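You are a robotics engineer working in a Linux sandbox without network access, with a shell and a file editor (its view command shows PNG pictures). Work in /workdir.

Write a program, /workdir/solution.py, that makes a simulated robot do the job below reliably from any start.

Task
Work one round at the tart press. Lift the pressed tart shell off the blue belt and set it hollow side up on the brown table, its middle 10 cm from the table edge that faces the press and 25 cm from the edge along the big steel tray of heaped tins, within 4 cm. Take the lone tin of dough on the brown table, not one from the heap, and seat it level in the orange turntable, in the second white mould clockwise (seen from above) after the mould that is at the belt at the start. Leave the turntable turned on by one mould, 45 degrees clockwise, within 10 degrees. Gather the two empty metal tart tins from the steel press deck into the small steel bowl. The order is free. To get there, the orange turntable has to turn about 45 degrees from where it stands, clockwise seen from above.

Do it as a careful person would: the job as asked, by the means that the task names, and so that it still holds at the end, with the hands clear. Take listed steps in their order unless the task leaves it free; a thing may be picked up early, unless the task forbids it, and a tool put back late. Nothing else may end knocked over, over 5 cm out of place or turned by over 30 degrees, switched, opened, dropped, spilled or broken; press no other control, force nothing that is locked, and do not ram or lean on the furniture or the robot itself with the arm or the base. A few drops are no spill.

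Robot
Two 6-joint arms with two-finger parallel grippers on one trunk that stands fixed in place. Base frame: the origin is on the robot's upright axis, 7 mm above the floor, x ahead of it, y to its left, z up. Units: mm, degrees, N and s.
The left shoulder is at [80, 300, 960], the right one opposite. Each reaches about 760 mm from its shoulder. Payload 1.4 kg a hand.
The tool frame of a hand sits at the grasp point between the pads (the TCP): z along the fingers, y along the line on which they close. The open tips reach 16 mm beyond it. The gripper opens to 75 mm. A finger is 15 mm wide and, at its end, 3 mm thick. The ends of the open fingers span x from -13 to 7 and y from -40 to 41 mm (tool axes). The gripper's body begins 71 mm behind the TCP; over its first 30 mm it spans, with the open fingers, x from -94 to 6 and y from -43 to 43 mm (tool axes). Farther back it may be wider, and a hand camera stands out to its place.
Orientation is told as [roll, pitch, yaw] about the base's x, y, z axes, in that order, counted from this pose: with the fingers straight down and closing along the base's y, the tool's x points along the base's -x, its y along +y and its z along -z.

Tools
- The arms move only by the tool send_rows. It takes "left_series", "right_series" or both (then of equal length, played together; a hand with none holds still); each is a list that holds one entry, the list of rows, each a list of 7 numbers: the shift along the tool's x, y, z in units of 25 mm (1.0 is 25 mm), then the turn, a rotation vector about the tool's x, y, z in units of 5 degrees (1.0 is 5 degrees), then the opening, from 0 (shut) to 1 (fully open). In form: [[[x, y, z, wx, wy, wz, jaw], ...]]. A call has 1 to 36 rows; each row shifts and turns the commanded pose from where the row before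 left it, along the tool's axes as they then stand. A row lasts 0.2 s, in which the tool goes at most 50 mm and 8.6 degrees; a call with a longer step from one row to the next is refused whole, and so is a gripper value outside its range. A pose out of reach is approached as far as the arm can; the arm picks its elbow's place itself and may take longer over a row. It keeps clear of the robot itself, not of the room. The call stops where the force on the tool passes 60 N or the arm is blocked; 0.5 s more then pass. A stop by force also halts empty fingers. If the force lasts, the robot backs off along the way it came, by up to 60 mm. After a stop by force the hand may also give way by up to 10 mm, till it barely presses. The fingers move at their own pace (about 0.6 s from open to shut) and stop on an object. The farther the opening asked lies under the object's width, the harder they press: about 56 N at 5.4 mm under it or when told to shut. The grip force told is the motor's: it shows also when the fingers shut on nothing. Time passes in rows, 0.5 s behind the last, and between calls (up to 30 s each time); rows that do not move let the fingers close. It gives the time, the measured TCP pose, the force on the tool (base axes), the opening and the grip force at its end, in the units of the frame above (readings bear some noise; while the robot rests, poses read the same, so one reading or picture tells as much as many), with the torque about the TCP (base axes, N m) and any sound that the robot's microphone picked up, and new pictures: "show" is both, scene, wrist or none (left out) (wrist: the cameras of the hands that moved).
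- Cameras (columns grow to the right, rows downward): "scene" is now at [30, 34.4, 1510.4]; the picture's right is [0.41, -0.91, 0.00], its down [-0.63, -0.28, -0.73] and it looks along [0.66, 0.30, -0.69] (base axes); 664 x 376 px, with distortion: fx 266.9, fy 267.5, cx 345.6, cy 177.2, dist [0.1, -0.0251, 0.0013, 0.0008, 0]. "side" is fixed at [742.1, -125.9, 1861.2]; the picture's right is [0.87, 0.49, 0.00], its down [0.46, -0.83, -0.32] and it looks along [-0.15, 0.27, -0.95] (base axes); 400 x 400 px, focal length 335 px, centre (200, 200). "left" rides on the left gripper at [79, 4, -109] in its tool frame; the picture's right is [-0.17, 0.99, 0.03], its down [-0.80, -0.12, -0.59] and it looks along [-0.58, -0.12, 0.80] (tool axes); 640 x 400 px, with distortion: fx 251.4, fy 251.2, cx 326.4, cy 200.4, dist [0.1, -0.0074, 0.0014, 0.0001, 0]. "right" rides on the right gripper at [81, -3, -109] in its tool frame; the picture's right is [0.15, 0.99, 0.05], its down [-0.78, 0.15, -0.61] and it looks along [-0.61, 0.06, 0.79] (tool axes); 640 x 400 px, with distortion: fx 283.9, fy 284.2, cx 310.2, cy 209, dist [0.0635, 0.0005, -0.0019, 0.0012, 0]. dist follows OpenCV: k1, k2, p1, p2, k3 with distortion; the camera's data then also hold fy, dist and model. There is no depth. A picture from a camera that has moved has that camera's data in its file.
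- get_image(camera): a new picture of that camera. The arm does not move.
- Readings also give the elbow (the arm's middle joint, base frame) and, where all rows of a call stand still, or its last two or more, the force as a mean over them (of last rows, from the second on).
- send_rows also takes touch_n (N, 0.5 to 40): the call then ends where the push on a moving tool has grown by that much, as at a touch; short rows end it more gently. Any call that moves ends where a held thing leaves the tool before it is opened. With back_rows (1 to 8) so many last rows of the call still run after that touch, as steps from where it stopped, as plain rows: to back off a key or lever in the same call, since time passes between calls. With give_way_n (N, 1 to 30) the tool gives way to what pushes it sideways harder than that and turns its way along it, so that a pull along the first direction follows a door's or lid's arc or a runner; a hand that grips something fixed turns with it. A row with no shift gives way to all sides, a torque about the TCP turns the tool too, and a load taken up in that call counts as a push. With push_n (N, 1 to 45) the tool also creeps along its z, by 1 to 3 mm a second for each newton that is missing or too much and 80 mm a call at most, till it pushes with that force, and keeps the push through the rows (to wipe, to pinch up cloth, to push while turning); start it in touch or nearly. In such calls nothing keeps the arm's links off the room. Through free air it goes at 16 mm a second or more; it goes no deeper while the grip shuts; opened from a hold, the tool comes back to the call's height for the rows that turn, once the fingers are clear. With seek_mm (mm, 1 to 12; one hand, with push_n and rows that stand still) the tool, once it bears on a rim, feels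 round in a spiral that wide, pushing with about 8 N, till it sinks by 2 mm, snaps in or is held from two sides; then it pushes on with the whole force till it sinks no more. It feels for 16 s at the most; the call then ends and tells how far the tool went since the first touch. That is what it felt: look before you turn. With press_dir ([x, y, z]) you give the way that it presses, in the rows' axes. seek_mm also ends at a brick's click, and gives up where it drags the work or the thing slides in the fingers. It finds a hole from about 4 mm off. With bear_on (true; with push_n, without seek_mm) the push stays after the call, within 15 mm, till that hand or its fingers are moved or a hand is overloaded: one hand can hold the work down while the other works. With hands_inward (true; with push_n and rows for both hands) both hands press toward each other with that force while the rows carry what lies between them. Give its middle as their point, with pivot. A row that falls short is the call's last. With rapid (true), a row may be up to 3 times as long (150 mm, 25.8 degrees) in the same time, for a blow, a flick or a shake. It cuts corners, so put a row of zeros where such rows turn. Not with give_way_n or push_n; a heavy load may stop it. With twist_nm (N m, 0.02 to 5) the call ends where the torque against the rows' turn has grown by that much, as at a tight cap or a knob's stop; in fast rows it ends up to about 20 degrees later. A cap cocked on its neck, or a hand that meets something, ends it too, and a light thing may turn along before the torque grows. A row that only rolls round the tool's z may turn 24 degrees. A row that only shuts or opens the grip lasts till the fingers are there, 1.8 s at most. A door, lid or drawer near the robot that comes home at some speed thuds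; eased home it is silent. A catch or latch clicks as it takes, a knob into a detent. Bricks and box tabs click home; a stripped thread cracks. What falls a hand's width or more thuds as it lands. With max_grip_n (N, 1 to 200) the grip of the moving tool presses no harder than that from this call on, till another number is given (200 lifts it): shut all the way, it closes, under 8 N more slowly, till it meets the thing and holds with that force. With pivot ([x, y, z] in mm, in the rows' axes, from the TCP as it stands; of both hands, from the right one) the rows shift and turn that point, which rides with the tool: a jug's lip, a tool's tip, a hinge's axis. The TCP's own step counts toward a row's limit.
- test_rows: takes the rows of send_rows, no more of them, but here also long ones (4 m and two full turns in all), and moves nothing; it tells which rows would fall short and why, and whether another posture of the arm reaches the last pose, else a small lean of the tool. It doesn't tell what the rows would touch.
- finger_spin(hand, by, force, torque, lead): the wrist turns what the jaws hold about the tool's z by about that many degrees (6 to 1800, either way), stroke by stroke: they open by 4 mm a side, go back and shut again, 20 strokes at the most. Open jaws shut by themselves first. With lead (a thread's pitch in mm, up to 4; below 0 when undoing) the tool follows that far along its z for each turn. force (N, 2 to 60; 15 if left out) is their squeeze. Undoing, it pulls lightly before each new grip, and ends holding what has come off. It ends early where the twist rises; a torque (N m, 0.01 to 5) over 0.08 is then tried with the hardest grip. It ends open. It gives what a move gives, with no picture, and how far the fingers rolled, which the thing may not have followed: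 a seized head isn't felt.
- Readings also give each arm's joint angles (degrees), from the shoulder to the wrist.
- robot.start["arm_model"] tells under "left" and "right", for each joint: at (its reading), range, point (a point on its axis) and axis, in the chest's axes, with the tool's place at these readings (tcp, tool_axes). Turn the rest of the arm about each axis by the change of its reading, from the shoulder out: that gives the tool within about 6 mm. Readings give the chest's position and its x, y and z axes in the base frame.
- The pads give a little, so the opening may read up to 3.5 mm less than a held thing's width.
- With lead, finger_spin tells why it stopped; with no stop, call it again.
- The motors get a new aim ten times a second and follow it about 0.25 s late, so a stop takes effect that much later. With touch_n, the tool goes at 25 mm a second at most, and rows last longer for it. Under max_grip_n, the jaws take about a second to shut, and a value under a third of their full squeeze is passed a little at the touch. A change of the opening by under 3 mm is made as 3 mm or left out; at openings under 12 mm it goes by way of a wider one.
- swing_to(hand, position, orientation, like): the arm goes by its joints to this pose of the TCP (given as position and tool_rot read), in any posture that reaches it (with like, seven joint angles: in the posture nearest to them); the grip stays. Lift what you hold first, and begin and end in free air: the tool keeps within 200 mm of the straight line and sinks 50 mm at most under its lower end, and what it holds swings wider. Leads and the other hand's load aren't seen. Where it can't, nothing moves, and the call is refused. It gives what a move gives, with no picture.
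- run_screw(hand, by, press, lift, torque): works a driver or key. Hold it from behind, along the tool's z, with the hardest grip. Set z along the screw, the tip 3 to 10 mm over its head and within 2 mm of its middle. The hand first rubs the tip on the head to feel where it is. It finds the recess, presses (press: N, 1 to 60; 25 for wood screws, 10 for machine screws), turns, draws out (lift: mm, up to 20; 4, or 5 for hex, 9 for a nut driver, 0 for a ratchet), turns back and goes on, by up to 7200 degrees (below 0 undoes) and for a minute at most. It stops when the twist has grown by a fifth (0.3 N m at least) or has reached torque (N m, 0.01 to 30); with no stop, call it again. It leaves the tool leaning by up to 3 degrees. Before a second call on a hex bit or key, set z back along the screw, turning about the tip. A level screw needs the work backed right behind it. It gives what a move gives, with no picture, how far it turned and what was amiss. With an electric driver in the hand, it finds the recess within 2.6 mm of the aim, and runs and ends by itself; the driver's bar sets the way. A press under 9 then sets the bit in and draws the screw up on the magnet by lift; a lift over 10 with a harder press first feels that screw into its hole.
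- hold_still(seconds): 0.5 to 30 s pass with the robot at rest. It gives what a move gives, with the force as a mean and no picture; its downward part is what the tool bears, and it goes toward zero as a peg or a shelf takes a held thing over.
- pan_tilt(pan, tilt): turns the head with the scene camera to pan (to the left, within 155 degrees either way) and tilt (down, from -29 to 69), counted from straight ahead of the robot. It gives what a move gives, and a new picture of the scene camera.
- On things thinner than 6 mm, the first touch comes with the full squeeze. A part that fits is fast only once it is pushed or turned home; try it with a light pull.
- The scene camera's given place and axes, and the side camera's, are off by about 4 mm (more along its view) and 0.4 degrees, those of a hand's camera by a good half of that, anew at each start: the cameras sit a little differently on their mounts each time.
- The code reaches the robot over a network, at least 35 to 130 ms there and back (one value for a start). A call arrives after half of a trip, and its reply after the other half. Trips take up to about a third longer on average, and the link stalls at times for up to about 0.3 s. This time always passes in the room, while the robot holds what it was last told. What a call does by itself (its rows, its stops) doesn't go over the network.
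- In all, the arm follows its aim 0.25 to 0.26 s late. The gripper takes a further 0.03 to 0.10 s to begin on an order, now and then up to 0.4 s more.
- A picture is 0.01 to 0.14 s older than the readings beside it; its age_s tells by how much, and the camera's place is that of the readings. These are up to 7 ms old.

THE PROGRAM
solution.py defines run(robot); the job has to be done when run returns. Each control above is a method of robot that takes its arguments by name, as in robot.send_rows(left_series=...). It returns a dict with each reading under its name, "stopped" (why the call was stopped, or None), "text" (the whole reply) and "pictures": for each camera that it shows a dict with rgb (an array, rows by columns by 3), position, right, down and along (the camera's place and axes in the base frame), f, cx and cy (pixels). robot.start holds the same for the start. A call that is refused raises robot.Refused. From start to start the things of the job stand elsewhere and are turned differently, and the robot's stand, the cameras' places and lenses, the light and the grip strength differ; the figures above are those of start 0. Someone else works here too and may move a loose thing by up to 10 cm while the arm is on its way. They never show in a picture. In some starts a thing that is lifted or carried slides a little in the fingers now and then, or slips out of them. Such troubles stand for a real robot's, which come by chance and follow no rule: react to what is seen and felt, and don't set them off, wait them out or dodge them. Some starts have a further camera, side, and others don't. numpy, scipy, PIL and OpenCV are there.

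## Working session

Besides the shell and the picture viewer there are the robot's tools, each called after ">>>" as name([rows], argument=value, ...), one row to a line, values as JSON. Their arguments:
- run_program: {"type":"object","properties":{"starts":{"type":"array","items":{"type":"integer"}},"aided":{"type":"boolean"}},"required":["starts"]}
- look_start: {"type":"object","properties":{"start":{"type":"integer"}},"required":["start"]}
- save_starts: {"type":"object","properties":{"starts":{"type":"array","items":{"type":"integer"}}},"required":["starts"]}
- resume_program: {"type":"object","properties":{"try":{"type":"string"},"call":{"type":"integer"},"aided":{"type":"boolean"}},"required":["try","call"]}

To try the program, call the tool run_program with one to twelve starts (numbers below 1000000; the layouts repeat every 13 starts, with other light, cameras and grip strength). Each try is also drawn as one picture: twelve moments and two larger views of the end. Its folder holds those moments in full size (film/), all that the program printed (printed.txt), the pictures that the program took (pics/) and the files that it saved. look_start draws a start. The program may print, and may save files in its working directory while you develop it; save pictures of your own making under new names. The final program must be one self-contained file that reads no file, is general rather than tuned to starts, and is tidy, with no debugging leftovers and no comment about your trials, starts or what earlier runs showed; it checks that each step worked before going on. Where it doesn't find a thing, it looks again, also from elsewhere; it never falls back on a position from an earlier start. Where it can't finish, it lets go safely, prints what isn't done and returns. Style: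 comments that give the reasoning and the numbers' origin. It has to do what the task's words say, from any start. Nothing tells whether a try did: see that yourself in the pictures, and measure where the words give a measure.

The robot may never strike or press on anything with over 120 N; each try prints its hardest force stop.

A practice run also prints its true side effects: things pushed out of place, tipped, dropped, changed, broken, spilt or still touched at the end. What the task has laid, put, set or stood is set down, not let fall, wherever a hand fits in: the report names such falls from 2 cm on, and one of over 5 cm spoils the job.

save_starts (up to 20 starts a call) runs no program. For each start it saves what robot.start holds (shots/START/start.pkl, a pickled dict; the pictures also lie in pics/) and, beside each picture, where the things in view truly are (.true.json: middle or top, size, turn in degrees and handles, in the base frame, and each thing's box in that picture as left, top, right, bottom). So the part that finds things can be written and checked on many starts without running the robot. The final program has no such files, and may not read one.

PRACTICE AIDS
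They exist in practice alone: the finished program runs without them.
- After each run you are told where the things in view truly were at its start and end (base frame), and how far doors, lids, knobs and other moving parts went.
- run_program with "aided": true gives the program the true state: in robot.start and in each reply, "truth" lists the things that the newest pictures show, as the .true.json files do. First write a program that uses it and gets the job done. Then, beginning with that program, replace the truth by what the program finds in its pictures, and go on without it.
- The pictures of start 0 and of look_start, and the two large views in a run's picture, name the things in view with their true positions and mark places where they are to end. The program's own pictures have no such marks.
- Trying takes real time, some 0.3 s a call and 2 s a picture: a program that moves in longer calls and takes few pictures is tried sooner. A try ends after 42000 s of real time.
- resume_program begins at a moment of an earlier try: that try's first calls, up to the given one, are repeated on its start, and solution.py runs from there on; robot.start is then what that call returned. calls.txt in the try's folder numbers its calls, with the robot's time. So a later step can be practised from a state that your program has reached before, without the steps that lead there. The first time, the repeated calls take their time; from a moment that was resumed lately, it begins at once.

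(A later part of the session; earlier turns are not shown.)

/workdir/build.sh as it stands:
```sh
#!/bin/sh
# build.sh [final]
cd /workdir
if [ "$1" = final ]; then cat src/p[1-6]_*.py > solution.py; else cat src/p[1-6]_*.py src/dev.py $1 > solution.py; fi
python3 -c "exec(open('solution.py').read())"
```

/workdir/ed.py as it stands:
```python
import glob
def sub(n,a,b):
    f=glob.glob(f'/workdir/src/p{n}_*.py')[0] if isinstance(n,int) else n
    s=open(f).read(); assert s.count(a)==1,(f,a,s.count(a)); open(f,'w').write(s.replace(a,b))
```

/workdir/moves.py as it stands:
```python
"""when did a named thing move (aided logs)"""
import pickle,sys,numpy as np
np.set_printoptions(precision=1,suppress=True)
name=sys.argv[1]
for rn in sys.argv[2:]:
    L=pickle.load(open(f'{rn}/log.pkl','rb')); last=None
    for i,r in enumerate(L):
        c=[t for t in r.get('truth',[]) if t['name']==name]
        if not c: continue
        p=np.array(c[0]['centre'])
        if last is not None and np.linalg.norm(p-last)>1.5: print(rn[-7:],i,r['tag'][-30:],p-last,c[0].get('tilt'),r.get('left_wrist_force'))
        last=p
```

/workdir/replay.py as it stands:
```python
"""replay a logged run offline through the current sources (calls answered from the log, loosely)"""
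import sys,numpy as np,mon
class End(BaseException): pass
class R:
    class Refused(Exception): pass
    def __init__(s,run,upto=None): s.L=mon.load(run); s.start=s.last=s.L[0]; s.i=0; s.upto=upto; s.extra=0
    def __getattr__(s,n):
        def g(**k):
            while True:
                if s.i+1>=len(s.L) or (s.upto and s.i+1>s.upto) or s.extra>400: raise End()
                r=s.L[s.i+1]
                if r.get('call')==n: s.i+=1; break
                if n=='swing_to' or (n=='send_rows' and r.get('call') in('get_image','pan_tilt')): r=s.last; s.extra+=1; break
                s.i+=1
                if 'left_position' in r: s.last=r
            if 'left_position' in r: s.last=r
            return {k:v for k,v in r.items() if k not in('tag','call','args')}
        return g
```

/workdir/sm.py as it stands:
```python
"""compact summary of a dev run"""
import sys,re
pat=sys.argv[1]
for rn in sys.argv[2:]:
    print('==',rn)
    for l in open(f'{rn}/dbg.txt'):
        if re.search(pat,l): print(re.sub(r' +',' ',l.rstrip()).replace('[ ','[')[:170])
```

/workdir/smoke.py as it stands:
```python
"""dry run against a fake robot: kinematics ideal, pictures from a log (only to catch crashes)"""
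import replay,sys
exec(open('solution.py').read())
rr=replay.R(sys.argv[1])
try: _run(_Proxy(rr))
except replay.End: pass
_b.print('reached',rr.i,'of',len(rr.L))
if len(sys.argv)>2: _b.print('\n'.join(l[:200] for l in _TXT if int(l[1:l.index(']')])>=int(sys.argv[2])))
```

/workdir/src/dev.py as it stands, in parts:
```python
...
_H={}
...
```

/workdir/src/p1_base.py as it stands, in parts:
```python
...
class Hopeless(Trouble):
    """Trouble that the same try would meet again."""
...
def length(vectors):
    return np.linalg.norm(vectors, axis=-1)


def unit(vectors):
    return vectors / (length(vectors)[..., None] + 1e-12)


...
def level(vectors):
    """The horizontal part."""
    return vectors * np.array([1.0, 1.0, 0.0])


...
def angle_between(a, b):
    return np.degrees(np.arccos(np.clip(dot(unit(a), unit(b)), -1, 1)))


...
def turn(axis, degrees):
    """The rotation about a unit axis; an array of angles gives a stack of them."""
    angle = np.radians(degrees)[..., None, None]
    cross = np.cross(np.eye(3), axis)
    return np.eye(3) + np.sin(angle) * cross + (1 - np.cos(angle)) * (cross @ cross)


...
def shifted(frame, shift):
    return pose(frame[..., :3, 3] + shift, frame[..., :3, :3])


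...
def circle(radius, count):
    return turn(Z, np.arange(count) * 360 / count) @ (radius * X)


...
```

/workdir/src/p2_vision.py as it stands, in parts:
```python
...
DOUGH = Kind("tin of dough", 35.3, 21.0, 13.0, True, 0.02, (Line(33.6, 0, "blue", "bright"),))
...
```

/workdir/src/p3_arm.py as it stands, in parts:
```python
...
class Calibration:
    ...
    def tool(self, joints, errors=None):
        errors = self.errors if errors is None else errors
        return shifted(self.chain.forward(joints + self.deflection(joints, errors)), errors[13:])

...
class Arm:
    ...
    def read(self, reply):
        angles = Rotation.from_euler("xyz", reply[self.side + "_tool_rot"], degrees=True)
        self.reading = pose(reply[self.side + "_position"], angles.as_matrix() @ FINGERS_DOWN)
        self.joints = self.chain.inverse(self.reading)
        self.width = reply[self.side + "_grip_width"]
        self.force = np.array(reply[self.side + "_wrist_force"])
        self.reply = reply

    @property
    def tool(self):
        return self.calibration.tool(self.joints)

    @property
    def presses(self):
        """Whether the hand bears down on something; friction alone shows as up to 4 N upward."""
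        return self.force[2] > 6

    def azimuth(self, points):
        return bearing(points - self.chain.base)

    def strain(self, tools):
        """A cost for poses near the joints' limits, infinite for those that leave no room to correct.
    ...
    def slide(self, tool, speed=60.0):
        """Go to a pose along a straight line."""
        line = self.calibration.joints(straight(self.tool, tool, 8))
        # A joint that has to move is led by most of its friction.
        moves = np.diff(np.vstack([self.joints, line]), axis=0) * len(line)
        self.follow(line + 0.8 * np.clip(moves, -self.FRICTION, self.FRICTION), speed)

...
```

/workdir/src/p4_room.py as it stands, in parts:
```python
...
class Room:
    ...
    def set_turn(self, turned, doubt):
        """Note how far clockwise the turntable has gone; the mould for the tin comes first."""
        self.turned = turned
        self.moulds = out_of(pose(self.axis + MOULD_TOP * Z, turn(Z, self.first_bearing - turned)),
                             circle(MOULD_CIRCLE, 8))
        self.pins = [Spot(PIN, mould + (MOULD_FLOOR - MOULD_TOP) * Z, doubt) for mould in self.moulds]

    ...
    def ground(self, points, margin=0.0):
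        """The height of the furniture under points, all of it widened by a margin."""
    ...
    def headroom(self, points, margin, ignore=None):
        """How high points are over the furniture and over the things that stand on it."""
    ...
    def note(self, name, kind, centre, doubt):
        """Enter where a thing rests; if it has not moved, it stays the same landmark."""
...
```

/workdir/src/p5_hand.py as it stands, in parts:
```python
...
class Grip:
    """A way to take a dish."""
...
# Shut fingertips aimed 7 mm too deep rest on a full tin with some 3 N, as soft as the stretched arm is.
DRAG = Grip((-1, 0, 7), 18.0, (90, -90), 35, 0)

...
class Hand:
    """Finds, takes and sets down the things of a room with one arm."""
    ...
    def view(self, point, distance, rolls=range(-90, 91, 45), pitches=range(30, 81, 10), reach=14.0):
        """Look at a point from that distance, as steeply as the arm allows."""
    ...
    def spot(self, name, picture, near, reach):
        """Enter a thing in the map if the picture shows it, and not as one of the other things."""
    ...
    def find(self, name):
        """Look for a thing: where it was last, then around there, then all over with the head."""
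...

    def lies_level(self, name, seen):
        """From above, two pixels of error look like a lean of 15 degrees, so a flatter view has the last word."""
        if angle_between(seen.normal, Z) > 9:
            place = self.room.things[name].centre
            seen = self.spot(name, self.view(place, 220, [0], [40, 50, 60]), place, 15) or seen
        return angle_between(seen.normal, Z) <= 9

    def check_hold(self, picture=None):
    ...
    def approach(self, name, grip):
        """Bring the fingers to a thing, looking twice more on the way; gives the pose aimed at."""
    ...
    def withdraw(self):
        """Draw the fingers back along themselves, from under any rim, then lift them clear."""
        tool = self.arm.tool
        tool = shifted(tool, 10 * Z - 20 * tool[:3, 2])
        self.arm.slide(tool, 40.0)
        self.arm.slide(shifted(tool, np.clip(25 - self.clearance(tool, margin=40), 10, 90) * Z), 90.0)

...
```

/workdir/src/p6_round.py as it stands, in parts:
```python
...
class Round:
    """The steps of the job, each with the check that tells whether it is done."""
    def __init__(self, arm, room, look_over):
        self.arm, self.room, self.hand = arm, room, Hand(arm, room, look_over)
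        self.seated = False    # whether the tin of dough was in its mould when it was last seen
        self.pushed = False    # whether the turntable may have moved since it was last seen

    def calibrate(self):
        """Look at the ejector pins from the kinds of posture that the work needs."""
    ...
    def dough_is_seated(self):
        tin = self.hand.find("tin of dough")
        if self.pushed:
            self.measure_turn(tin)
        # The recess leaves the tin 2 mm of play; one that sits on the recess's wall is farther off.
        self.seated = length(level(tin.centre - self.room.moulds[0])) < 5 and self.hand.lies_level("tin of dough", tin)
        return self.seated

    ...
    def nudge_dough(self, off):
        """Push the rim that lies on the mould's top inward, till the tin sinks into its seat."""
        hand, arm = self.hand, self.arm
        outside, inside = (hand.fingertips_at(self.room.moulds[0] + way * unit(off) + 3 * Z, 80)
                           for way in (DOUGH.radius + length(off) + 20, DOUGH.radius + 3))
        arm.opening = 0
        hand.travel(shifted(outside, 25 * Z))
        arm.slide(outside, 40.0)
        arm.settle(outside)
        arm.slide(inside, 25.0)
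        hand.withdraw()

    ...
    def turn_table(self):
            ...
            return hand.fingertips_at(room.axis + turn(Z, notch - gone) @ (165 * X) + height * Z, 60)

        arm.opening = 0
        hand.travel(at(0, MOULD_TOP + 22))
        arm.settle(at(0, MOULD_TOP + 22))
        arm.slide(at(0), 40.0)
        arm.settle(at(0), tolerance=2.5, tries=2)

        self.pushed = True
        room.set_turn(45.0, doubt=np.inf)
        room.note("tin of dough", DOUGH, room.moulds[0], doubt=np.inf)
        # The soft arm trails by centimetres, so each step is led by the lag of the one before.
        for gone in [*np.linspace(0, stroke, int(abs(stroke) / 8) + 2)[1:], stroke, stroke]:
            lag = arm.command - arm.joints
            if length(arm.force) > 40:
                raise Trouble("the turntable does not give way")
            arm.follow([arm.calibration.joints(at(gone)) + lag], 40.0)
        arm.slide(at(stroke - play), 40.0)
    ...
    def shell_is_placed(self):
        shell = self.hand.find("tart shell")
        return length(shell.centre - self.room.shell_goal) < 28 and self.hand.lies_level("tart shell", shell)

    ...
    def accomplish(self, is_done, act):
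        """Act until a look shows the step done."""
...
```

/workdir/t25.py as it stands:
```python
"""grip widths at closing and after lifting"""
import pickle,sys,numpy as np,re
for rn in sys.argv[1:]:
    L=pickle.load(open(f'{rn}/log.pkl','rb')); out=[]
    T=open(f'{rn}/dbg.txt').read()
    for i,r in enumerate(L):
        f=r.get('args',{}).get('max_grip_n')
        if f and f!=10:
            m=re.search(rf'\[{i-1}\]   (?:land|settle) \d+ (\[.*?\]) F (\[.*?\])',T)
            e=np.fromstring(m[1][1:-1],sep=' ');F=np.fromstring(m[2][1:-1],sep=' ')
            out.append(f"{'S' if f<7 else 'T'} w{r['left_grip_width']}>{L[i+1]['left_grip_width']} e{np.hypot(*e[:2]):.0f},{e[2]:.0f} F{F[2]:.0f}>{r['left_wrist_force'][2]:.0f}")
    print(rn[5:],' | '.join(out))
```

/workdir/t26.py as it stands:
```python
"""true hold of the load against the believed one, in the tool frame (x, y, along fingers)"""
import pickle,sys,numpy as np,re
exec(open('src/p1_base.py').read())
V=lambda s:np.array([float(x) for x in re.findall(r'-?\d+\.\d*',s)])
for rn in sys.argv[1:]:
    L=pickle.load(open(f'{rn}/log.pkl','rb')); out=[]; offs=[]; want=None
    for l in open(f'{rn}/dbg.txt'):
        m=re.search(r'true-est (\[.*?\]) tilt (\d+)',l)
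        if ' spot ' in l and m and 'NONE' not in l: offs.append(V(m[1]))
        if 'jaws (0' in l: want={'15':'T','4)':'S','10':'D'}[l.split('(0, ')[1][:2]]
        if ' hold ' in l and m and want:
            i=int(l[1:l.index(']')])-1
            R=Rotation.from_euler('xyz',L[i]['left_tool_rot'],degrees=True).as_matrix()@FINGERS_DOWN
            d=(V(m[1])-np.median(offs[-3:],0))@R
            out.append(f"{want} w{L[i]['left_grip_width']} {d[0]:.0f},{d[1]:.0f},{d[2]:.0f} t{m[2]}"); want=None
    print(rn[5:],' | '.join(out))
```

>>> run_program(starts=[18,20,21], aided=true)

```text
start 18: the program ran to its end; ended at 302 s after 173 calls; force stops 0; side effects: none; picture: runs/013_start18/film.png
truly, at the start (base frame, mm): tart shell middle [429.0, 750.0, 860.0], turned -89.0 degrees; brown table top [604.0, 506.0, 795.0], turned -91.0 degrees; tin of dough middle [473.0, 530.0, 803.0], turned 53.0 degrees; front mould top [45.0, 631.0, 853.0], turned -91.0 degrees; orange turntable middle [40.0, 766.0, 836.0], turned to -0.0 degrees (shut 0.0, open 360.0); browned tart tin middle [191.0, 576.0, 802.0], turned 96.0 degrees; small steel bowl middle [536.0, 401.0, 826.0], turned -111.0 degrees; browned tart tin middle [274.0, 674.0, 802.0], turned -33.0 degrees; dough crumb middle [109.0, 615.0, 835.0], turned -91.0 degrees; second ejector pin middle [139.0, 674.0, 841.0], slid to -0.0 (shut 0.0, open 14.0); third ejector pin middle [45.0, 631.0, 841.0], slid to -0.0 (shut 0.0, open 14.0); first ejector pin middle [174.0, 771.0, 841.0], slid to -0.0 (shut 0.0, open 14.0); fourth ejector pin middle [-52.0, 667.0, 841.0], slid to -0.0 (shut 0.0, open 14.0); sweep arm middle [142.0, 859.0, 888.0], slid to 0.0 (shut 0.0, open 130.0); eighth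 ejector pin middle [131.0, 865.0, 841.0], slid to -0.0 (shut 0.0, open 14.0); slotted guard door middle [33.0, 836.0, 995.0], turned to 0.0 degrees (shut 0.0, open 110.0)
truly, at the end (base frame, mm): tart shell middle [508.0, 567.0, 803.0], turned -110.0 degrees; brown table top [604.0, 506.0, 795.0], turned -91.0 degrees; tin of dough middle [-56.0, 670.0, 860.0], turned 70.0 degrees; front mould top [-55.0, 669.0, 853.0], turned -137.0 degrees; orange turntable middle [40.0, 766.0, 836.0], turned to 46.5 degrees (shut 0.0, open 360.0); browned tart tin middle [536.0, 401.0, 806.0], turned 50.0 degrees; small steel bowl middle [536.0, 401.0, 826.0], turned -111.0 degrees; browned tart tin middle [536.0, 400.0, 811.0], turned -89.0 degrees; tin of dough middle [410.0, 241.0, 808.0], turned 93.0 degrees; tin of dough middle [399.0, 4.0, 794.0], turned 52.0 degrees; tin of dough middle [481.0, 2.0, 793.0], turned 47.0 degrees; tin of dough middle [409.0, 9.0, 779.0], turned -100.0 degrees; tin of dough middle [410.0, 232.0, 794.0], turned -145.0 degrees; tin of dough middle [409.0, 10.0, 765.0], turned 4.0 degrees; tin of dough middle [407.0, 234.0, 779.0], turned -20.0 degrees; tin of dough middle [484.0, 7.0, 779.0], turned 113.0 degrees
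truly, parts that move: orange turntable turns from 0 (shut) to 360 (open) degrees: -0 at the start, -0.1 to 46.5 on the way, 46.5 at the end; second ejector pin slides from 0 (shut) to 14 (open) mm: -0 at the start, -0 to -0 on the way, -0 at the end; third ejector pin slides from 0 (shut) to 14 (open) mm: -0 at the start, -0 to -0 on the way, -0 at the end; first ejector pin slides from 0 (shut) to 14 (open) mm: -0 at the start, -0 to -0 on the way, -0 at the end; fourth ejector pin slides from 0 (shut) to 14 (open) mm: -0 at the start, -0 to -0 on the way, -0 at the end; sweep arm slides from 0 (shut) to 130 (open) mm: 0 at the start, 0 to 0 on the way, 0 at the end; eighth ejector pin slides from 0 (shut) to 14 (open) mm: -0 at the start, -0 to -0 on the way, -0 at the end; slotted guard door turns from 0 (shut) to 110 (open) degrees: 0 at the start, 0 to 0 on the way, 0 at the end
Trouble: the left arm stopped: stopped in row 5 (left hand): the held thing left the tool; the commanded pose is now the measured one.
The round is done.

start 20: the program ran to its end; ended at 296 s after 177 calls; force stops 0; side effects: none; picture: runs/013_start20/film.png
truly, at the start (base frame, mm): tart shell middle [806.0, 235.0, 857.0], turned -135.0 degrees; brown table top [763.0, -74.0, 792.0], turned -135.0 degrees; tin of dough middle [692.0, 67.0, 799.0], turned -58.0 degrees; front mould top [450.0, 405.0, 849.0], turned -135.0 degrees; orange turntable middle [540.0, 506.0, 833.0], turned to -0.0 degrees (shut 0.0, open 360.0); browned tart tin middle [537.0, 265.0, 799.0], turned -135.0 degrees; small steel bowl middle [681.0, -99.0, 822.0], turned -53.0 degrees; browned tart tin middle [637.0, 276.0, 799.0], turned -60.0 degrees; tin of dough middle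 [437.0, -298.0, 840.0], turned -104.0 degrees; tin of dough middle [381.0, -321.0, 825.0], turned 50.0 degrees; tin of dough middle [408.0, -269.0, 820.0], turned -54.0 degrees; tin of dough middle [378.0, -287.0, 804.0], turned -173.0 degrees; tin of dough middle [417.0, -360.0, 824.0], turned 90.0 degrees; tin of dough middle [452.0, -304.0, 815.0], turned 7.0 degrees; tin of dough middle [426.0, -350.0, 804.0], turned -142.0 degrees; tin of dough middle [330.0, -294.0, 809.0], turned 120.0 degrees
truly, at the end (base frame, mm): tart shell middle [717.0, 45.0, 799.0], turned -137.0 degrees; brown table top [763.0, -74.0, 792.0], turned -135.0 degrees; tin of dough middle [405.0, 500.0, 856.0], turned -38.0 degrees; front mould top [405.0, 500.0, 849.0], turned 179.0 degrees; orange turntable middle [540.0, 506.0, 833.0], turned to 45.8 degrees (shut 0.0, open 360.0); browned tart tin middle [680.0, -99.0, 803.0], turned 173.0 degrees; small steel bowl middle [680.0, -99.0, 822.0], turned -54.0 degrees; browned tart tin middle [680.0, -99.0, 807.0], turned -115.0 degrees; tin of dough middle [437.0, -298.0, 840.0], turned -104.0 degrees; tin of dough middle [381.0, -321.0, 825.0], turned 50.0 degrees; tin of dough middle [408.0, -269.0, 820.0], turned -54.0 degrees; tin of dough middle [378.0, -287.0, 804.0], turned -173.0 degrees; tin of dough middle [417.0, -360.0, 824.0], turned 90.0 degrees; tin of dough middle [452.0, -304.0, 815.0], turned 7.0 degrees; tin of dough middle [426.0, -350.0, 804.0], turned -142.0 degrees; tin of dough middle [330.0, -294.0, 809.0], turned 120.0 degrees
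truly, parts that move: orange turntable turns from 0 (shut) to 360 (open) degrees: -0 at the start, -0 to 45.8 on the way, 45.8 at the end; third ejector pin slides from 0 (shut) to 14 (open) mm: -0 at the start, -0 to -0 on the way, -0 at the end; fourth ejector pin slides from 0 (shut) to 14 (open) mm: -0 at the start, -0 to -0 on the way, -0 at the end
Trouble: the tin of dough does not show where it was.
The round is done.

start 21: the program ran to its end; ended at 308 s after 182 calls; force stops 0; side effects: none; picture: runs/013_start21/film.png
truly, at the start (base frame, mm): tart shell middle [816.0, 228.0, 875.0], turned -146.0 degrees; brown table top [753.0, -81.0, 810.0], turned -139.0 degrees; tin of dough middle [679.0, 54.0, 817.0], turned -83.0 degrees; front mould top [475.0, 420.0, 867.0], turned -139.0 degrees; orange turntable middle [572.0, 514.0, 850.0], turned to -0.0 degrees (shut 0.0, open 360.0); browned tart tin middle [552.0, 273.0, 816.0], turned -139.0 degrees; small steel bowl middle [659.0, -163.0, 840.0], turned 148.0 degrees; browned tart tin middle [653.0, 277.0, 816.0], turned -64.0 degrees; tin of dough middle [354.0, -299.0, 843.0], turned 46.0 degrees; tin of dough middle [305.0, -268.0, 827.0], turned 116.0 degrees; tin of dough middle [281.0, -249.0, 831.0], turned -80.0 degrees; tin of dough middle [294.0, -324.0, 808.0], turned -1.0 degrees; tin of dough middle [353.0, -266.0, 822.0], turned -177.0 degrees; tin of dough middle [387.0, -341.0, 842.0], turned 86.0 degrees; tin of dough middle [340.0, -381.0, 837.0], turned 134.0 degrees; tin of dough middle [316.0, -201.0, 851.0], turned 171.0 degrees
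truly, at the end (base frame, mm): tart shell middle [714.0, 38.0, 817.0], turned -151.0 degrees; brown table top [753.0, -81.0, 810.0], turned -139.0 degrees; tin of dough middle [439.0, 516.0, 874.0], turned -104.0 degrees; front mould top [437.0, 515.0, 867.0], turned 176.0 degrees; orange turntable middle [572.0, 514.0, 850.0], turned to 44.5 degrees (shut 0.0, open 360.0); browned tart tin middle [657.0, -162.0, 820.0], turned 136.0 degrees; small steel bowl middle [657.0, -162.0, 840.0], turned 150.0 degrees; browned tart tin middle [657.0, -163.0, 825.0], turned -117.0 degrees; tin of dough middle [354.0, -299.0, 843.0], turned 46.0 degrees; tin of dough middle [305.0, -268.0, 827.0], turned 116.0 degrees; tin of dough middle [281.0, -249.0, 831.0], turned -80.0 degrees; tin of dough middle [294.0, -324.0, 808.0], turned -1.0 degrees; tin of dough middle [353.0, -266.0, 822.0], turned -177.0 degrees; tin of dough middle [300.0, -322.0, 793.0], turned 65.0 degrees; tin of dough middle [387.0, -341.0, 842.0], turned 86.0 degrees; tin of dough middle [340.0, -381.0, 837.0], turned 134.0 degrees
truly, parts that move: orange turntable turns from 0 (shut) to 360 (open) degrees: -0 at the start, -0 to 44.5 on the way, 44.5 at the end; third ejector pin slides from 0 (shut) to 14 (open) mm: -0 at the start, -0 to -0 on the way, -0 at the end; second ejector pin slides from 0 (shut) to 14 (open) mm: -0 at the start, -0 to -0 on the way, -0 at the end; fourth ejector pin slides from 0 (shut) to 14 (open) mm: -0 at the start, -0 to -0 on the way, -0 at the end
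The round is done.
```

```bash
cd /workdir; python3 t26.py runs/013_*; python3 t25.py runs/013_*; for r in 18 20 21; do python3 sm.py 'PRINT|spot tin of|grip tin|^\[[23].\]   land|spot tart.* el [34]. .*tilt 0' runs/013_start$r | cut -c1-110; done
```

```text
013_start18 D w69.0 5,2,-1 t1 | S w4.4 -2,1,1 t4 | T w3.2 2,1,0 t4 | T w3.2 -1,-1,4 t9
013_start20 D w68.8 0,-0,1 t2 | S w6.1 -1,-2,3 t11 | T w3.5 -1,-0,1 t9 | T w3.8 0,-0,-2 t10
013_start21 D w68.8 0,-2,1 t2 | S w6.0 0,0,6 t11 | T w2.4 1,-0,-1 t10 | T w2.8 1,-0,-2 t8
013_start18 S w11.2>11.2 e3,1 F4>4 | S w7.8>4.4 e7,1 F4>2 | T w9.7>9.9 e7,3 F4>-0 | T w3.1>3.2 e5,2 F6>-0 | T w9.4>9.5 e9,5 F4>1 | T w3.3>3.2 e5,4 F4>3
013_start20 S w11.5>11.8 e2,4 F3>1 | S w6.1>6.1 e2,2 F1>1 | T w10.9>10.9 e5,1 F3>-1 | T w3.8>3.5 e5,1 F2>1 | T w15.0>10.2 e1,2 F2>1 | T w3.8>3.8 e1,2 F2>3
013_start21 S w12.0>12.0 e1,4 F2>2 | S w6.0>6.0 e1,2 F2>2 | T w9.2>9.6 e4,1 F3>1 | T w2.4>2.4 e3,-0 F5>3 | T w11.2>10.8 e1,2 F4>1 | T w3.2>2.8 e2,2 F0>1
== runs/013_start18
[23] spot tin of dough 15 [434.2 -235.8 13.6] s 0.94 lean 8 el 73 true-est [-3.7 0.9 8.4] tilt 0
[23] grip tin of dough at [410.8 -242.8 15.8] pitch 24 swing -11 roll 96 elbow 133
[27] spot tin of dough 15 [434. -235.8 13.1] s 0.94 lean 3 el 33 true-est [-3.5 0.9 8.9] tilt 0
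[29] spot tin of dough 15 [431.4 -236.3 15.1] s 0.92 lean 2 el 22 true-est [-0.9 1.5 6.9] tilt 0
[31] land 2 [-0.6 -0.9 -0.5] F [0. 1.6 1.4]
[36] spot tin of dough 15 NONE true-est [69.3 40. 9. ] tilt 0
[36] spot tin of dough 130 [450.3 -227.2 12.2] s 0.95 lean 3 el 59 true-est [-1.9 1.5 9.8] tilt 0
[36] grip tin of dough at [445.4 -230. 20.3] pitch 65 swing 0 roll 4 elbow 76
[39] spot tin of dough 15 [451.3 -223.4 11.4] s 0.94 lean 3 el 40 true-est [-2.9 -2.3 10.6] tilt 0
[41] spot tin of dough 15 [453. -222.5 11.7] s 0.93 lean 2 el 29 true-est [-4.6 -3.2 10.3] tilt 0
[55] spot tin of dough 15 [6.6 -136.5 68.9] s 0.85 lean 2 el 72 true-est [-5.9 -0.4 10.1] tilt 0
[57] spot tin of dough 15 [4.4 -134.8 68.9] s 0.88 lean 1 el 45 true-est [-3.6 -2.1 10.1] tilt 0
[73] spot tin of dough 15 [-92.7 -96.5 69.8] s 0.86 lean 1 el 71 true-est [-6.8 -2. 9.2] tilt 0
[77] spot tin of dough 15 [-96.5 -94.5 70. ] s 0.91 lean 2 el 44 true-est [-3. -4. 9.] tilt 0
[93] PRINT Trouble: the left arm stopped: stopped in row 5 (left hand): the held thing left the tool; the comm
[109] spot tart shell 15 [466.8 -195. 14.5] s 0.97 lean 0 el 44 true-est [-1.6 -2.6 7.8] tilt 0
[166] spot tin of dough 15 [-94. -97.2 69.7] s 0.87 lean 0 el 72 true-est [-5.5 -1.3 9.3] tilt 0
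[168] spot tin of dough 15 [-95.9 -94.8 70. ] s 0.91 lean 2 el 44 true-est [-3.6 -3.7 9. ] tilt 0
[172] spot tart shell 15 [465.3 -195.5 14.3] s 0.97 lean 0 el 45 true-est [-0.1 -2.1 7.9] tilt 0
[173] PRINT The round is done.
== runs/013_start20
[18] spot tin of dough 15 [417.5 -205.8 13.4] s 0.93 lean 3 el 50 true-est [-0.7 0.8 3. ] tilt 0
[18] grip tin of dough at [394.8 -214.9 15.8] pitch 24 swing -0 roll 87 elbow 69
[21] spot tin of dough 15 [419. -204.3 12.9] s 0.93 lean 2 el 34 true-est [-2.9 0.8 3.5] tilt 0
[24] spot tin of dough 15 [413.8 -205. 15.8] s 0.92 lean 2 el 22 true-est [1.3 -2.3 0.7] tilt 0
[27] land 3 [2.9 -1.8 8.1] F [-3.5 0.9 2.4]
[32] spot tin of dough 15 NONE true-est [70.6 -17. 3.5] tilt 0
[32] spot tin of dough 130 [422.8 -193.1 13. ] s 0.94 lean 2 el 55 true-est [-0.4 1.5 3.4] tilt 0
[32] grip tin of dough at [414.8 -196.8 15.6] pitch 29 swing 0 roll -1 elbow 44
[35] spot tin of dough 15 [422.3 -188.1 15.5] s 0.87 lean 1 el 15 true-est [-3.5 -2.4 1. ] tilt 0
[37] spot tin of dough 15 NONE true-est [-3.5 -2.4 3.5] tilt 0
[37] PRINT Trouble: the tin of dough does not show where it was.
[42] spot tin of dough 15 [422.7 -191.5 13.5] s 0.93 lean 1 el 59 true-est [-1.5 0.2 3. ] tilt 0
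[42] grip tin of dough at [414.7 -195.2 15.6] pitch 29 swing 0 roll -1 elbow 44
[45] spot tin of dough 15 [422.1 -188.5 15.1] s 0.88 lean 1 el 15 true-est [-3.1 -2.3 1.4] tilt 0
[48] spot tin of dough 15 NONE true-est [-3.1 -2.3 3.5] tilt 0
[62] spot tin of dough 15 [4.9 -135.3 69.2] s 0.90 lean 0 el 71 true-est [1.8 -0.1 4.3] tilt 0
[64] spot tin of dough 15 [7. -137.1 70.3] s 0.87 lean 2 el 45 true-est [1.5 2.6 3.1] tilt 0
[80] spot tin of dough 15 [-94. -98.7 69.6] s 0.90 lean 2 el 72 true-est [2.9 -0.5 3.8] tilt 0
[84] spot tin of dough 15 [-91.1 -99.5 70.1] s 0.87 lean 2 el 45 true-est [1.3 2. 3.3] tilt 0
[112] spot tart shell 15 [451.3 -201.8 14.9] s 0.96 lean 1 el 45 true-est [-2.6 -0.4 1.8] tilt 0
[170] spot tin of dough 15 [-93.6 -99.8 70.2] s 0.88 lean 4 el 72 true-est [3.4 0.5 3.3] tilt 0
[172] spot tin of dough 15 [-93.3 -99.5 70.1] s 0.87 lean 2 el 45 true-est [2.9 0.5 3.4] tilt 0
[174] spot tart shell 15 [450.7 -204.1 14.2] s 0.97 lean 1 el 49 true-est [-0.6 0.9 2.5] tilt 0
[177] PRINT The round is done.
== runs/013_start21
[18] spot tin of dough 15 [417.6 -217.2 14.3] s 0.93 lean 1 el 60 true-est [-11.5 -3.5 -6.8] tilt 0
[18] grip tin of dough at [394.1 -223.9 15.8] pitch 24 swing -10 roll 95 elbow 79
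[22] spot tin of dough 15 [417.6 -216.8 12.9] s 0.94 lean 2 el 33 true-est [-11.8 -3.8 -5.3] tilt 0
[25] spot tin of dough 15 [414.2 -215.7 14. ] s 0.93 lean 1 el 21 true-est [-10.4 -7.1 -6.4] tilt 0
[28] land 3 [2.9 -0.8 6.7] F [0. 0.4 3.2]
[33] spot tin of dough 15 NONE true-est [49.8 -33.2 -5.4] tilt 0
[33] spot tin of dough 130 [423.7 -219.4 12.6] s 0.95 lean 3 el 53 true-est [-9.8 -2.5 -5. ] tilt 0
[33] grip tin of dough at [416.1 -223.4 16.5] pitch 35 swing 0 roll 1 elbow 46
[36] spot tin of dough 15 [424.5 -213.3 14.3] s 0.89 lean 2 el 19 true-est [-15. -5.9 -6.7] tilt 0
[38] spot tin of dough 15 [428.6 -212.1 14. ] s 0.64 lean 1 el 4 true-est [-18.5 -3.5 -6.4] tilt 0
[39] land 1 [-0.8 -1. 0.3] F [-8.5 2.9 0.9]
[53] spot tin of dough 15 [8. -136.4 69.1] s 0.86 lean 5 el 72 true-est [-8.6 0.3 -4.5] tilt 0
[55] spot tin of dough 15 [6.2 -134.9 69.9] s 0.87 lean 1 el 45 true-est [-8.6 -2.1 -5.4] tilt 0
[72] spot tin of dough 15 [-88.7 -101.8 69.4] s 0.89 lean 4 el 72 true-est [-8.8 -0.6 -4.8] tilt 0
[76] spot tin of dough 15 [-89.6 -101. 69.7] s 0.87 lean 1 el 44 true-est [-8.8 -1.8 -5.1] tilt 0
[104] spot tart shell 15 [452.9 -200.5 14.9] s 0.97 lean 2 el 45 true-est [-12.2 -3.7 -7. ] tilt 0
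[168] spot tin of dough 15 [-91.5 -99. 72.1] s 0.87 lean 10 el 72 true-est [-9.1 -4.5 -7.6] tilt 0
[175] spot tin of dough 15 [-87.9 -101.3 69.5] s 0.89 lean 3 el 71 true-est [-9.7 -0.3 -4.9] tilt 0
[177] spot tin of dough 15 [-89.4 -101.1 69.8] s 0.86 lean 1 el 45 true-est [-8.9 -1.6 -5.3] tilt 0
[179] spot tart shell 15 [452.4 -202.2 14.3] s 0.97 lean 2 el 49 true-est [-10.6 -3. -6.5] tilt 0
[182] PRINT The round is done.
```

```bash
cd /workdir && python3 - <<'EOF'
from ed import sub
sub(5,'''    def lies_level(self, name, seen):
        """From above, two pixels of error look like a lean of 15 degrees, so a flatter view has the last word."""
        if angle_between(seen.normal, Z) > 9:
            place = self.room.things[name].centre
            seen = self.spot(name, self.view(place, 220, [0], [40, 50, 60]), place, 15) or seen
        return angle_between(seen.normal, Z) <= 9
''','''    def lies_at(self, name, seen, goal, tolerance):
        """Whether a thing just seen lies level at a goal.

        From above, two pixels of error look like a lean of 15 degrees,
        so in a near miss a flatter view has the last word.
        """
        def fits(one):
            return length(level(one.centre - goal)) < tolerance and angle_between(one.normal, Z) < 9

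        if not fits(seen) and length(level(seen.centre - goal)) < tolerance + 5:
            place = self.room.things[name].centre
            seen = self.spot(name, self.view(place, 220, [0], [40, 50, 60]), place, 15) or seen
        return fits(seen)
''')
sub(6,'''length(level(tin.centre - self.room.moulds[0])) < 5 and self.hand.lies_level("tin of dough", tin)''','''self.hand.lies_at("tin of dough", tin, self.room.moulds[0], tolerance=5)''')
sub(6,'''        shell = self.hand.find("tart shell")
        return length(shell.centre - self.room.shell_goal) < 28 and self.hand.lies_level("tart shell", shell)''','''        # Of the 40 mm allowed, 10 are kept for the error of the table's edges.
        return self.hand.lies_at("tart shell", self.hand.find("tart shell"), self.room.shell_goal, tolerance=30)''')
sub(6,'''        arm.slide(outside, 40.0)
''','''        self.room.set_turn(self.room.turned, doubt=np.inf)
        arm.slide(outside, 40.0)
''')
sub(6,'''        self.pushed = False    # whether the turntable may have moved since it was last seen
''','''
    @property
    def pushed(self):
        """Whether the turntable may have moved since it was last seen."""
        return np.isinf(self.room.pins[0].doubt)
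''')
sub(6,'''        self.pushed = False
''','')
sub(6,'''        self.pushed = True
''','')
sub(5,'DRAG = Grip((-1, 0, 7), 18.0, (90, -90), 35, 0)','DRAG = Grip((-1, 0, 7), 18.0, (90, -90), 35, 0, slope=80)')
EOF
cat > e7.py <<'EOF'
DRAG = Grip((-1, 0, 7), 18.0, (90, -90), 24, 0, slope=80)
_take=Hand.take
def _t(s,name):
    if name=='tin of dough' and not _H.get('dragged'):
        _H['dragged']=1; raise Hopeless('test')
    return _take(s,name)
Hand.take=_t
_cr=Hand.choose_release
def _c(s,t,*a,**k):
    if s.load=='tin of dough' and _H.setdefault('off',0)<2:
        _H['off']+=1; t=t+turn(Z,100*s.room.level)@(19*X)
    return _cr(s,t,*a,**k)
Hand.choose_release=_c
def _w(s):
    s.calibrate(); s.accomplish(s.dough_is_seated,s.seat_dough); return []
Round.work=_w
EOF
./build.sh e7.py && python3 smoke.py runs/013_start18 | tail -8
```

```text
Trouble: the tin of dough is not between the fingers.
The round is done.
reached 58 of 174
```

>>> run_program(starts=[14,20], aided=true)

```text
start 14: the program ran to its end; ended at 123 s after 64 calls; force stops 0; side effects: none; picture: runs/014_start14/film.png
truly, at the start (base frame, mm): tart shell middle [743.0, 334.0, 869.0], turned -131.0 degrees; brown table top [712.0, 25.0, 804.0], turned -133.0 degrees; tin of dough middle [628.0, 155.0, 811.0], turned -166.0 degrees; front mould top [385.0, 496.0, 861.0], turned -133.0 degrees; orange turntable middle [472.0, 599.0, 844.0], turned to -0.0 degrees (shut 0.0, open 360.0); browned tart tin middle [439.0, 370.0, 810.0], turned -151.0 degrees; small steel bowl middle [596.0, -38.0, 834.0], turned 71.0 degrees; browned tart tin middle [576.0, 372.0, 810.0], turned -58.0 degrees; tin of dough middle [445.0, -268.0, 860.0], turned -52.0 degrees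; tin of dough middle [373.0, -269.0, 836.0], turned 92.0 degrees; tin of dough middle [446.0, -341.0, 858.0], turned 70.0 degrees; tin of dough middle [454.0, -281.0, 845.0], turned 90.0 degrees; tin of dough middle [403.0, -353.0, 834.0], turned 60.0 degrees; tin of dough middle [406.0, -340.0, 816.0], turned 60.0 degrees; tin of dough middle [382.0, -259.0, 816.0], turned -140.0 degrees; tin of dough middle [330.0, -315.0, 831.0], turned 140.0 degrees
truly, at the end (base frame, mm): tart shell middle [743.0, 334.0, 869.0], turned -131.0 degrees; brown table top [712.0, 25.0, 804.0], turned -133.0 degrees; tin of dough middle [383.0, 495.0, 869.0], turned -118.0 degrees; front mould top [385.0, 496.0, 861.0], turned -133.0 degrees; orange turntable middle [472.0, 599.0, 844.0], turned to 0.0 degrees (shut 0.0, open 360.0); browned tart tin middle [439.0, 370.0, 810.0], turned -151.0 degrees; small steel bowl middle [596.0, -38.0, 834.0], turned 71.0 degrees; browned tart tin middle [576.0, 372.0, 810.0], turned -58.0 degrees; tin of dough middle [445.0, -268.0, 860.0], turned -52.0 degrees; tin of dough middle [373.0, -269.0, 836.0], turned 92.0 degrees; tin of dough middle [446.0, -341.0, 858.0], turned 70.0 degrees; tin of dough middle [454.0, -281.0, 845.0], turned 90.0 degrees; tin of dough middle [403.0, -353.0, 834.0], turned 60.0 degrees; tin of dough middle [406.0, -340.0, 816.0], turned 60.0 degrees; tin of dough middle [382.0, -259.0, 816.0], turned -140.0 degrees; tin of dough middle [330.0, -315.0, 831.0], turned 140.0 degrees
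truly, parts that move: orange turntable turns from 0 (shut) to 360 (open) degrees: -0 at the start, -0 to -0 on the way, 0 at the end; third ejector pin slides from 0 (shut) to 14 (open) mm: -0 at the start, -0 to -0 on the way, -0 at the end
The round is done.

start 20: the program ran to its end; ended at 106 s after 53 calls; force stops 0; side effects: tin on the floor; picture: runs/014_start20/film.png
truly, at the start (base frame, mm): tart shell middle [806.0, 235.0, 857.0], turned -135.0 degrees; brown table top [763.0, -74.0, 792.0], turned -135.0 degrees; tin of dough middle [692.0, 67.0, 799.0], turned -58.0 degrees; front mould top [450.0, 405.0, 849.0], turned -135.0 degrees; orange turntable middle [540.0, 506.0, 833.0], turned to -0.0 degrees (shut 0.0, open 360.0); browned tart tin middle [537.0, 265.0, 799.0], turned -135.0 degrees; small steel bowl middle [681.0, -99.0, 822.0], turned -53.0 degrees; browned tart tin middle [637.0, 276.0, 799.0], turned -60.0 degrees; tin of dough middle [437.0, -298.0, 840.0], turned -104.0 degrees; tin of dough middle [381.0, -321.0, 825.0], turned 50.0 degrees; tin of dough middle [408.0, -269.0, 820.0], turned -54.0 degrees; tin of dough middle [378.0, -287.0, 804.0], turned -173.0 degrees; tin of dough middle [417.0, -360.0, 824.0], turned 90.0 degrees; tin of dough middle [452.0, -304.0, 815.0], turned 7.0 degrees; tin of dough middle [426.0, -350.0, 804.0], turned -142.0 degrees; tin of dough middle [330.0, -294.0, 809.0], turned 120.0 degrees
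truly, at the end (base frame, mm): tart shell middle [806.0, 235.0, 857.0], turned -135.0 degrees; brown table top [763.0, -74.0, 792.0], turned -135.0 degrees; tin of dough middle [701.0, -139.0, -1.0], turned -170.0 degrees; front mould top [450.0, 405.0, 849.0], turned -135.0 degrees; orange turntable middle [540.0, 506.0, 833.0], turned to -0.0 degrees (shut 0.0, open 360.0); browned tart tin middle [537.0, 265.0, 799.0], turned -135.0 degrees; small steel bowl middle [681.0, -99.0, 822.0], turned -53.0 degrees; browned tart tin middle [637.0, 276.0, 799.0], turned -60.0 degrees; tin of dough middle [437.0, -298.0, 840.0], turned -104.0 degrees; tin of dough middle [381.0, -321.0, 825.0], turned 50.0 degrees; tin of dough middle [408.0, -269.0, 820.0], turned -54.0 degrees; tin of dough middle [378.0, -287.0, 804.0], turned -173.0 degrees; tin of dough middle [417.0, -360.0, 824.0], turned 90.0 degrees; tin of dough middle [452.0, -304.0, 815.0], turned 7.0 degrees; tin of dough middle [426.0, -350.0, 804.0], turned -142.0 degrees; tin of dough middle [330.0, -294.0, 809.0], turned 120.0 degrees
truly, parts that move: orange turntable turns from 0 (shut) to 360 (open) degrees: -0 at the start, -0 to -0 on the way, -0 at the end
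Trouble: the tin of dough is nowhere to be seen.
The round is done.
```

```bash
cd /workdir && python3 sm.py 'PRINT|spot tin of|grip tin|land|hold' runs/014_start14 runs/014_start20 | cut -c1-120 | head -34; python3 moves.py 'tin of dough' runs/014_start20 | head -3
```

```text
== runs/014_start14
[18] spot tin of dough 15 [418.2 -218.9 14.3] s 0.94 lean 6 el 66 true-est [-9.1 4. -2.7] tilt 0
[18] grip tin of dough at [394.8 -225.8 15.8] pitch 24 swing -11 roll 95 elbow 102
[22] spot tin of dough 15 [419.3 -216.6 12.5] s 0.93 lean 2 el 38 true-est [-11.5 3.1 -0.9] tilt 0
[24] spot tin of dough 15 [417.4 -214.6 13. ] s 0.92 lean 1 el 26 true-est [-11.5 0.3 -1.4] tilt 0
[27] land 3 [2.1 -0.2 5.4] F [-1.6 2. 2.2]
[32] spot tin of dough 15 NONE true-est [48.8 -13. -1.4] tilt 0
[32] spot tin of dough 130 [418.4 -215.7 13.5] s 0.93 lean 2 el 55 true-est [-9.4 2.8 -1.8] tilt 0
[32] grip tin of dough at [412.4 -219. 19.2] pitch 55 swing 0 roll 1 elbow 47
[35] spot tin of dough 15 [419.2 -212.6 13. ] s 0.93 lean 3 el 34 true-est [-12.2 1.1 -1.4] tilt 0
[38] spot tin of dough 15 [417.6 -213.3 14.4] s 0.91 lean 2 el 23 true-est [-10.5 0.6 -2.7] tilt 0
[39] land 1 [-0.7 -0.3 0.5] F [-6.5 1.6 0.3]
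[42] hold [-4.8 -1.2 10.9] [-58.5 2.4 -81.1] w 68.80 true-est [-13.1 2.3 -3.7] tilt 1
[44] hold [-5.6 -0.5 11.3] [-58.3 3.7 -81.2] w 69.00 true-est [-12. 1.6 -1.4] tilt 0
[47] land 1 [-1.5 -0.3 -1.6] F [0.5 -0.2 1.2]
[52] spot tin of dough 15 [14.5 -153. 72.6] s 0.73 lean 20 el 71 true-est [-13.5 3. 5. ] tilt 27
[59] spot tin of dough 15 [4.8 -141. 69.1] s 0.84 lean 27 el 73 true-est [-5.6 4.6 0.5] tilt 2
[63] spot tin of dough 15 [5.4 -138.4 70. ] s 0.86 lean 3 el 45 true-est [-7.8 3.1 -0.4] tilt 2
[64] PRINT The round is done.
== runs/014_start20
[18] spot tin of dough 15 [417.4 -205.1 13.3] s 0.94 lean 3 el 50 true-est [-1.1 0.3 3.2] tilt 0
[18] grip tin of dough at [394.7 -214.2 15.8] pitch 24 swing -0 roll 87 elbow 69
[21] spot tin of dough 15 [418.5 -204. 13.2] s 0.93 lean 2 el 40 true-est [-2.7 0.2 3.3] tilt 0
[27] spot tin of dough 15 [419.4 -206. 13.8] s 0.93 lean 2 el 29 true-est [-1.9 2.2 2.7] tilt 0
[30] land 3 [2.8 -1.5 8.1] F [-1.7 1. 3.3]
[35] spot tin of dough 15 NONE true-est [-229.6 -354.4 24.5] tilt 35
[35] spot tin of dough 130 NONE true-est [-229.6 -354.4 24.5] tilt 35
[39] spot tin of dough 400 NONE true-est [-247.2 -422. 37.5] tilt 35
[41] spot tin of dough 150 NONE true-est [-229.6 -354.4 24.5] tilt 35
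[43] spot tin of dough 150 NONE true-est [-295.6 -389.4 19.5] tilt 31
[45] spot tin of dough 150 NONE true-est [-229.6 -464.4 24.5] tilt 35
[47] spot tin of dough 150 NONE true-est [-119.6 -354.4 24.5] tilt 35
[49] spot tin of dough 150 NONE true-est [-185.6 -279.4 19.5] tilt 31
[49] PRINT Trouble: the tin of dough is nowhere to be seen.
start20 28 raw_nearer/approach/land/slide [ 4. -2.  0.] 0 [-5.9, 2.0, 4.1]
start20 31 h/seat_dough/draw_nearer/slide [ -96.   75. -764.] 82 [3.4, -0.6, -3.2]
start20 32 ugh/draw_nearer/withdraw/slide [ 101. -279.  -35.] 2 [6.4, -2.1, -3.8]
```

```bash
cd /workdir && python3 - <<'EOF'
from ed import sub
sub(5,'''        tool = self.approach(name, DRAG)
        shift = 60 * unit(level(self.arm.chain.base - tool[:3, 3]))
        self.room.note(name, DOUGH, self.room.things[name].centre + shift, doubt=np.inf)
        self.arm.slide(shifted(tool, shift), 30.0)
        self.withdraw()
''','''        spot = self.room.things[name]
        shifts = np.outer(range(10, 51, 10), unit(level(self.arm.chain.base - spot.centre)))
        # All along the way, its whole rim has to stay over free and level ground.
        heights = self.room.headroom(spot.centre + shifts[:, None] + circle(DOUGH.radius, 16), 0, ignore=spot)
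        shifts = shifts[np.logical_and.accumulate((np.abs(heights - DOUGH.height) < 3).all(1))]
        if not len(shifts):
            raise Hopeless(f"the hand cannot get at the {name}")
        end = shifted(self.approach(name, DRAG), shifts[-1])
        self.room.note(name, DOUGH, spot.centre + shifts[-1], doubt=np.inf)
        self.arm.slide(shifted(end, -6 * Z), 30.0)
        self.arm.slide(shifted(end, 40 * Z))
''')
EOF
cat > e7.py <<'EOF'
def _w(s):
    s.calibrate(); h=s.hand; h.find('tin of dough')
    c=s.room.things['tin of dough'].centre; out=level(c-s.arm.chain.base)
    t=h.approach('tin of dough',Grip((-1,0,7),55.0,(90,-90),22,0,slope=80))
    e=shifted(t,(745-length(out)+14)*unit(out))
    with suppress(Trouble):
        s.arm.slide(e,25.0); s.arm.slide(shifted(t,40*Z))
    s.room.note('tin of dough',DOUGH,c+60*unit(out),np.inf)
    return [] if s.accomplish(s.dough_is_seated,s.seat_dough) else ['dough']
Round.work=_w
EOF
./build.sh e7.py && python3 smoke.py runs/014_start14 | tail -8
```

```text
Trouble: the tin of dough is not between the fingers.
The round is done.
reached 62 of 65
```

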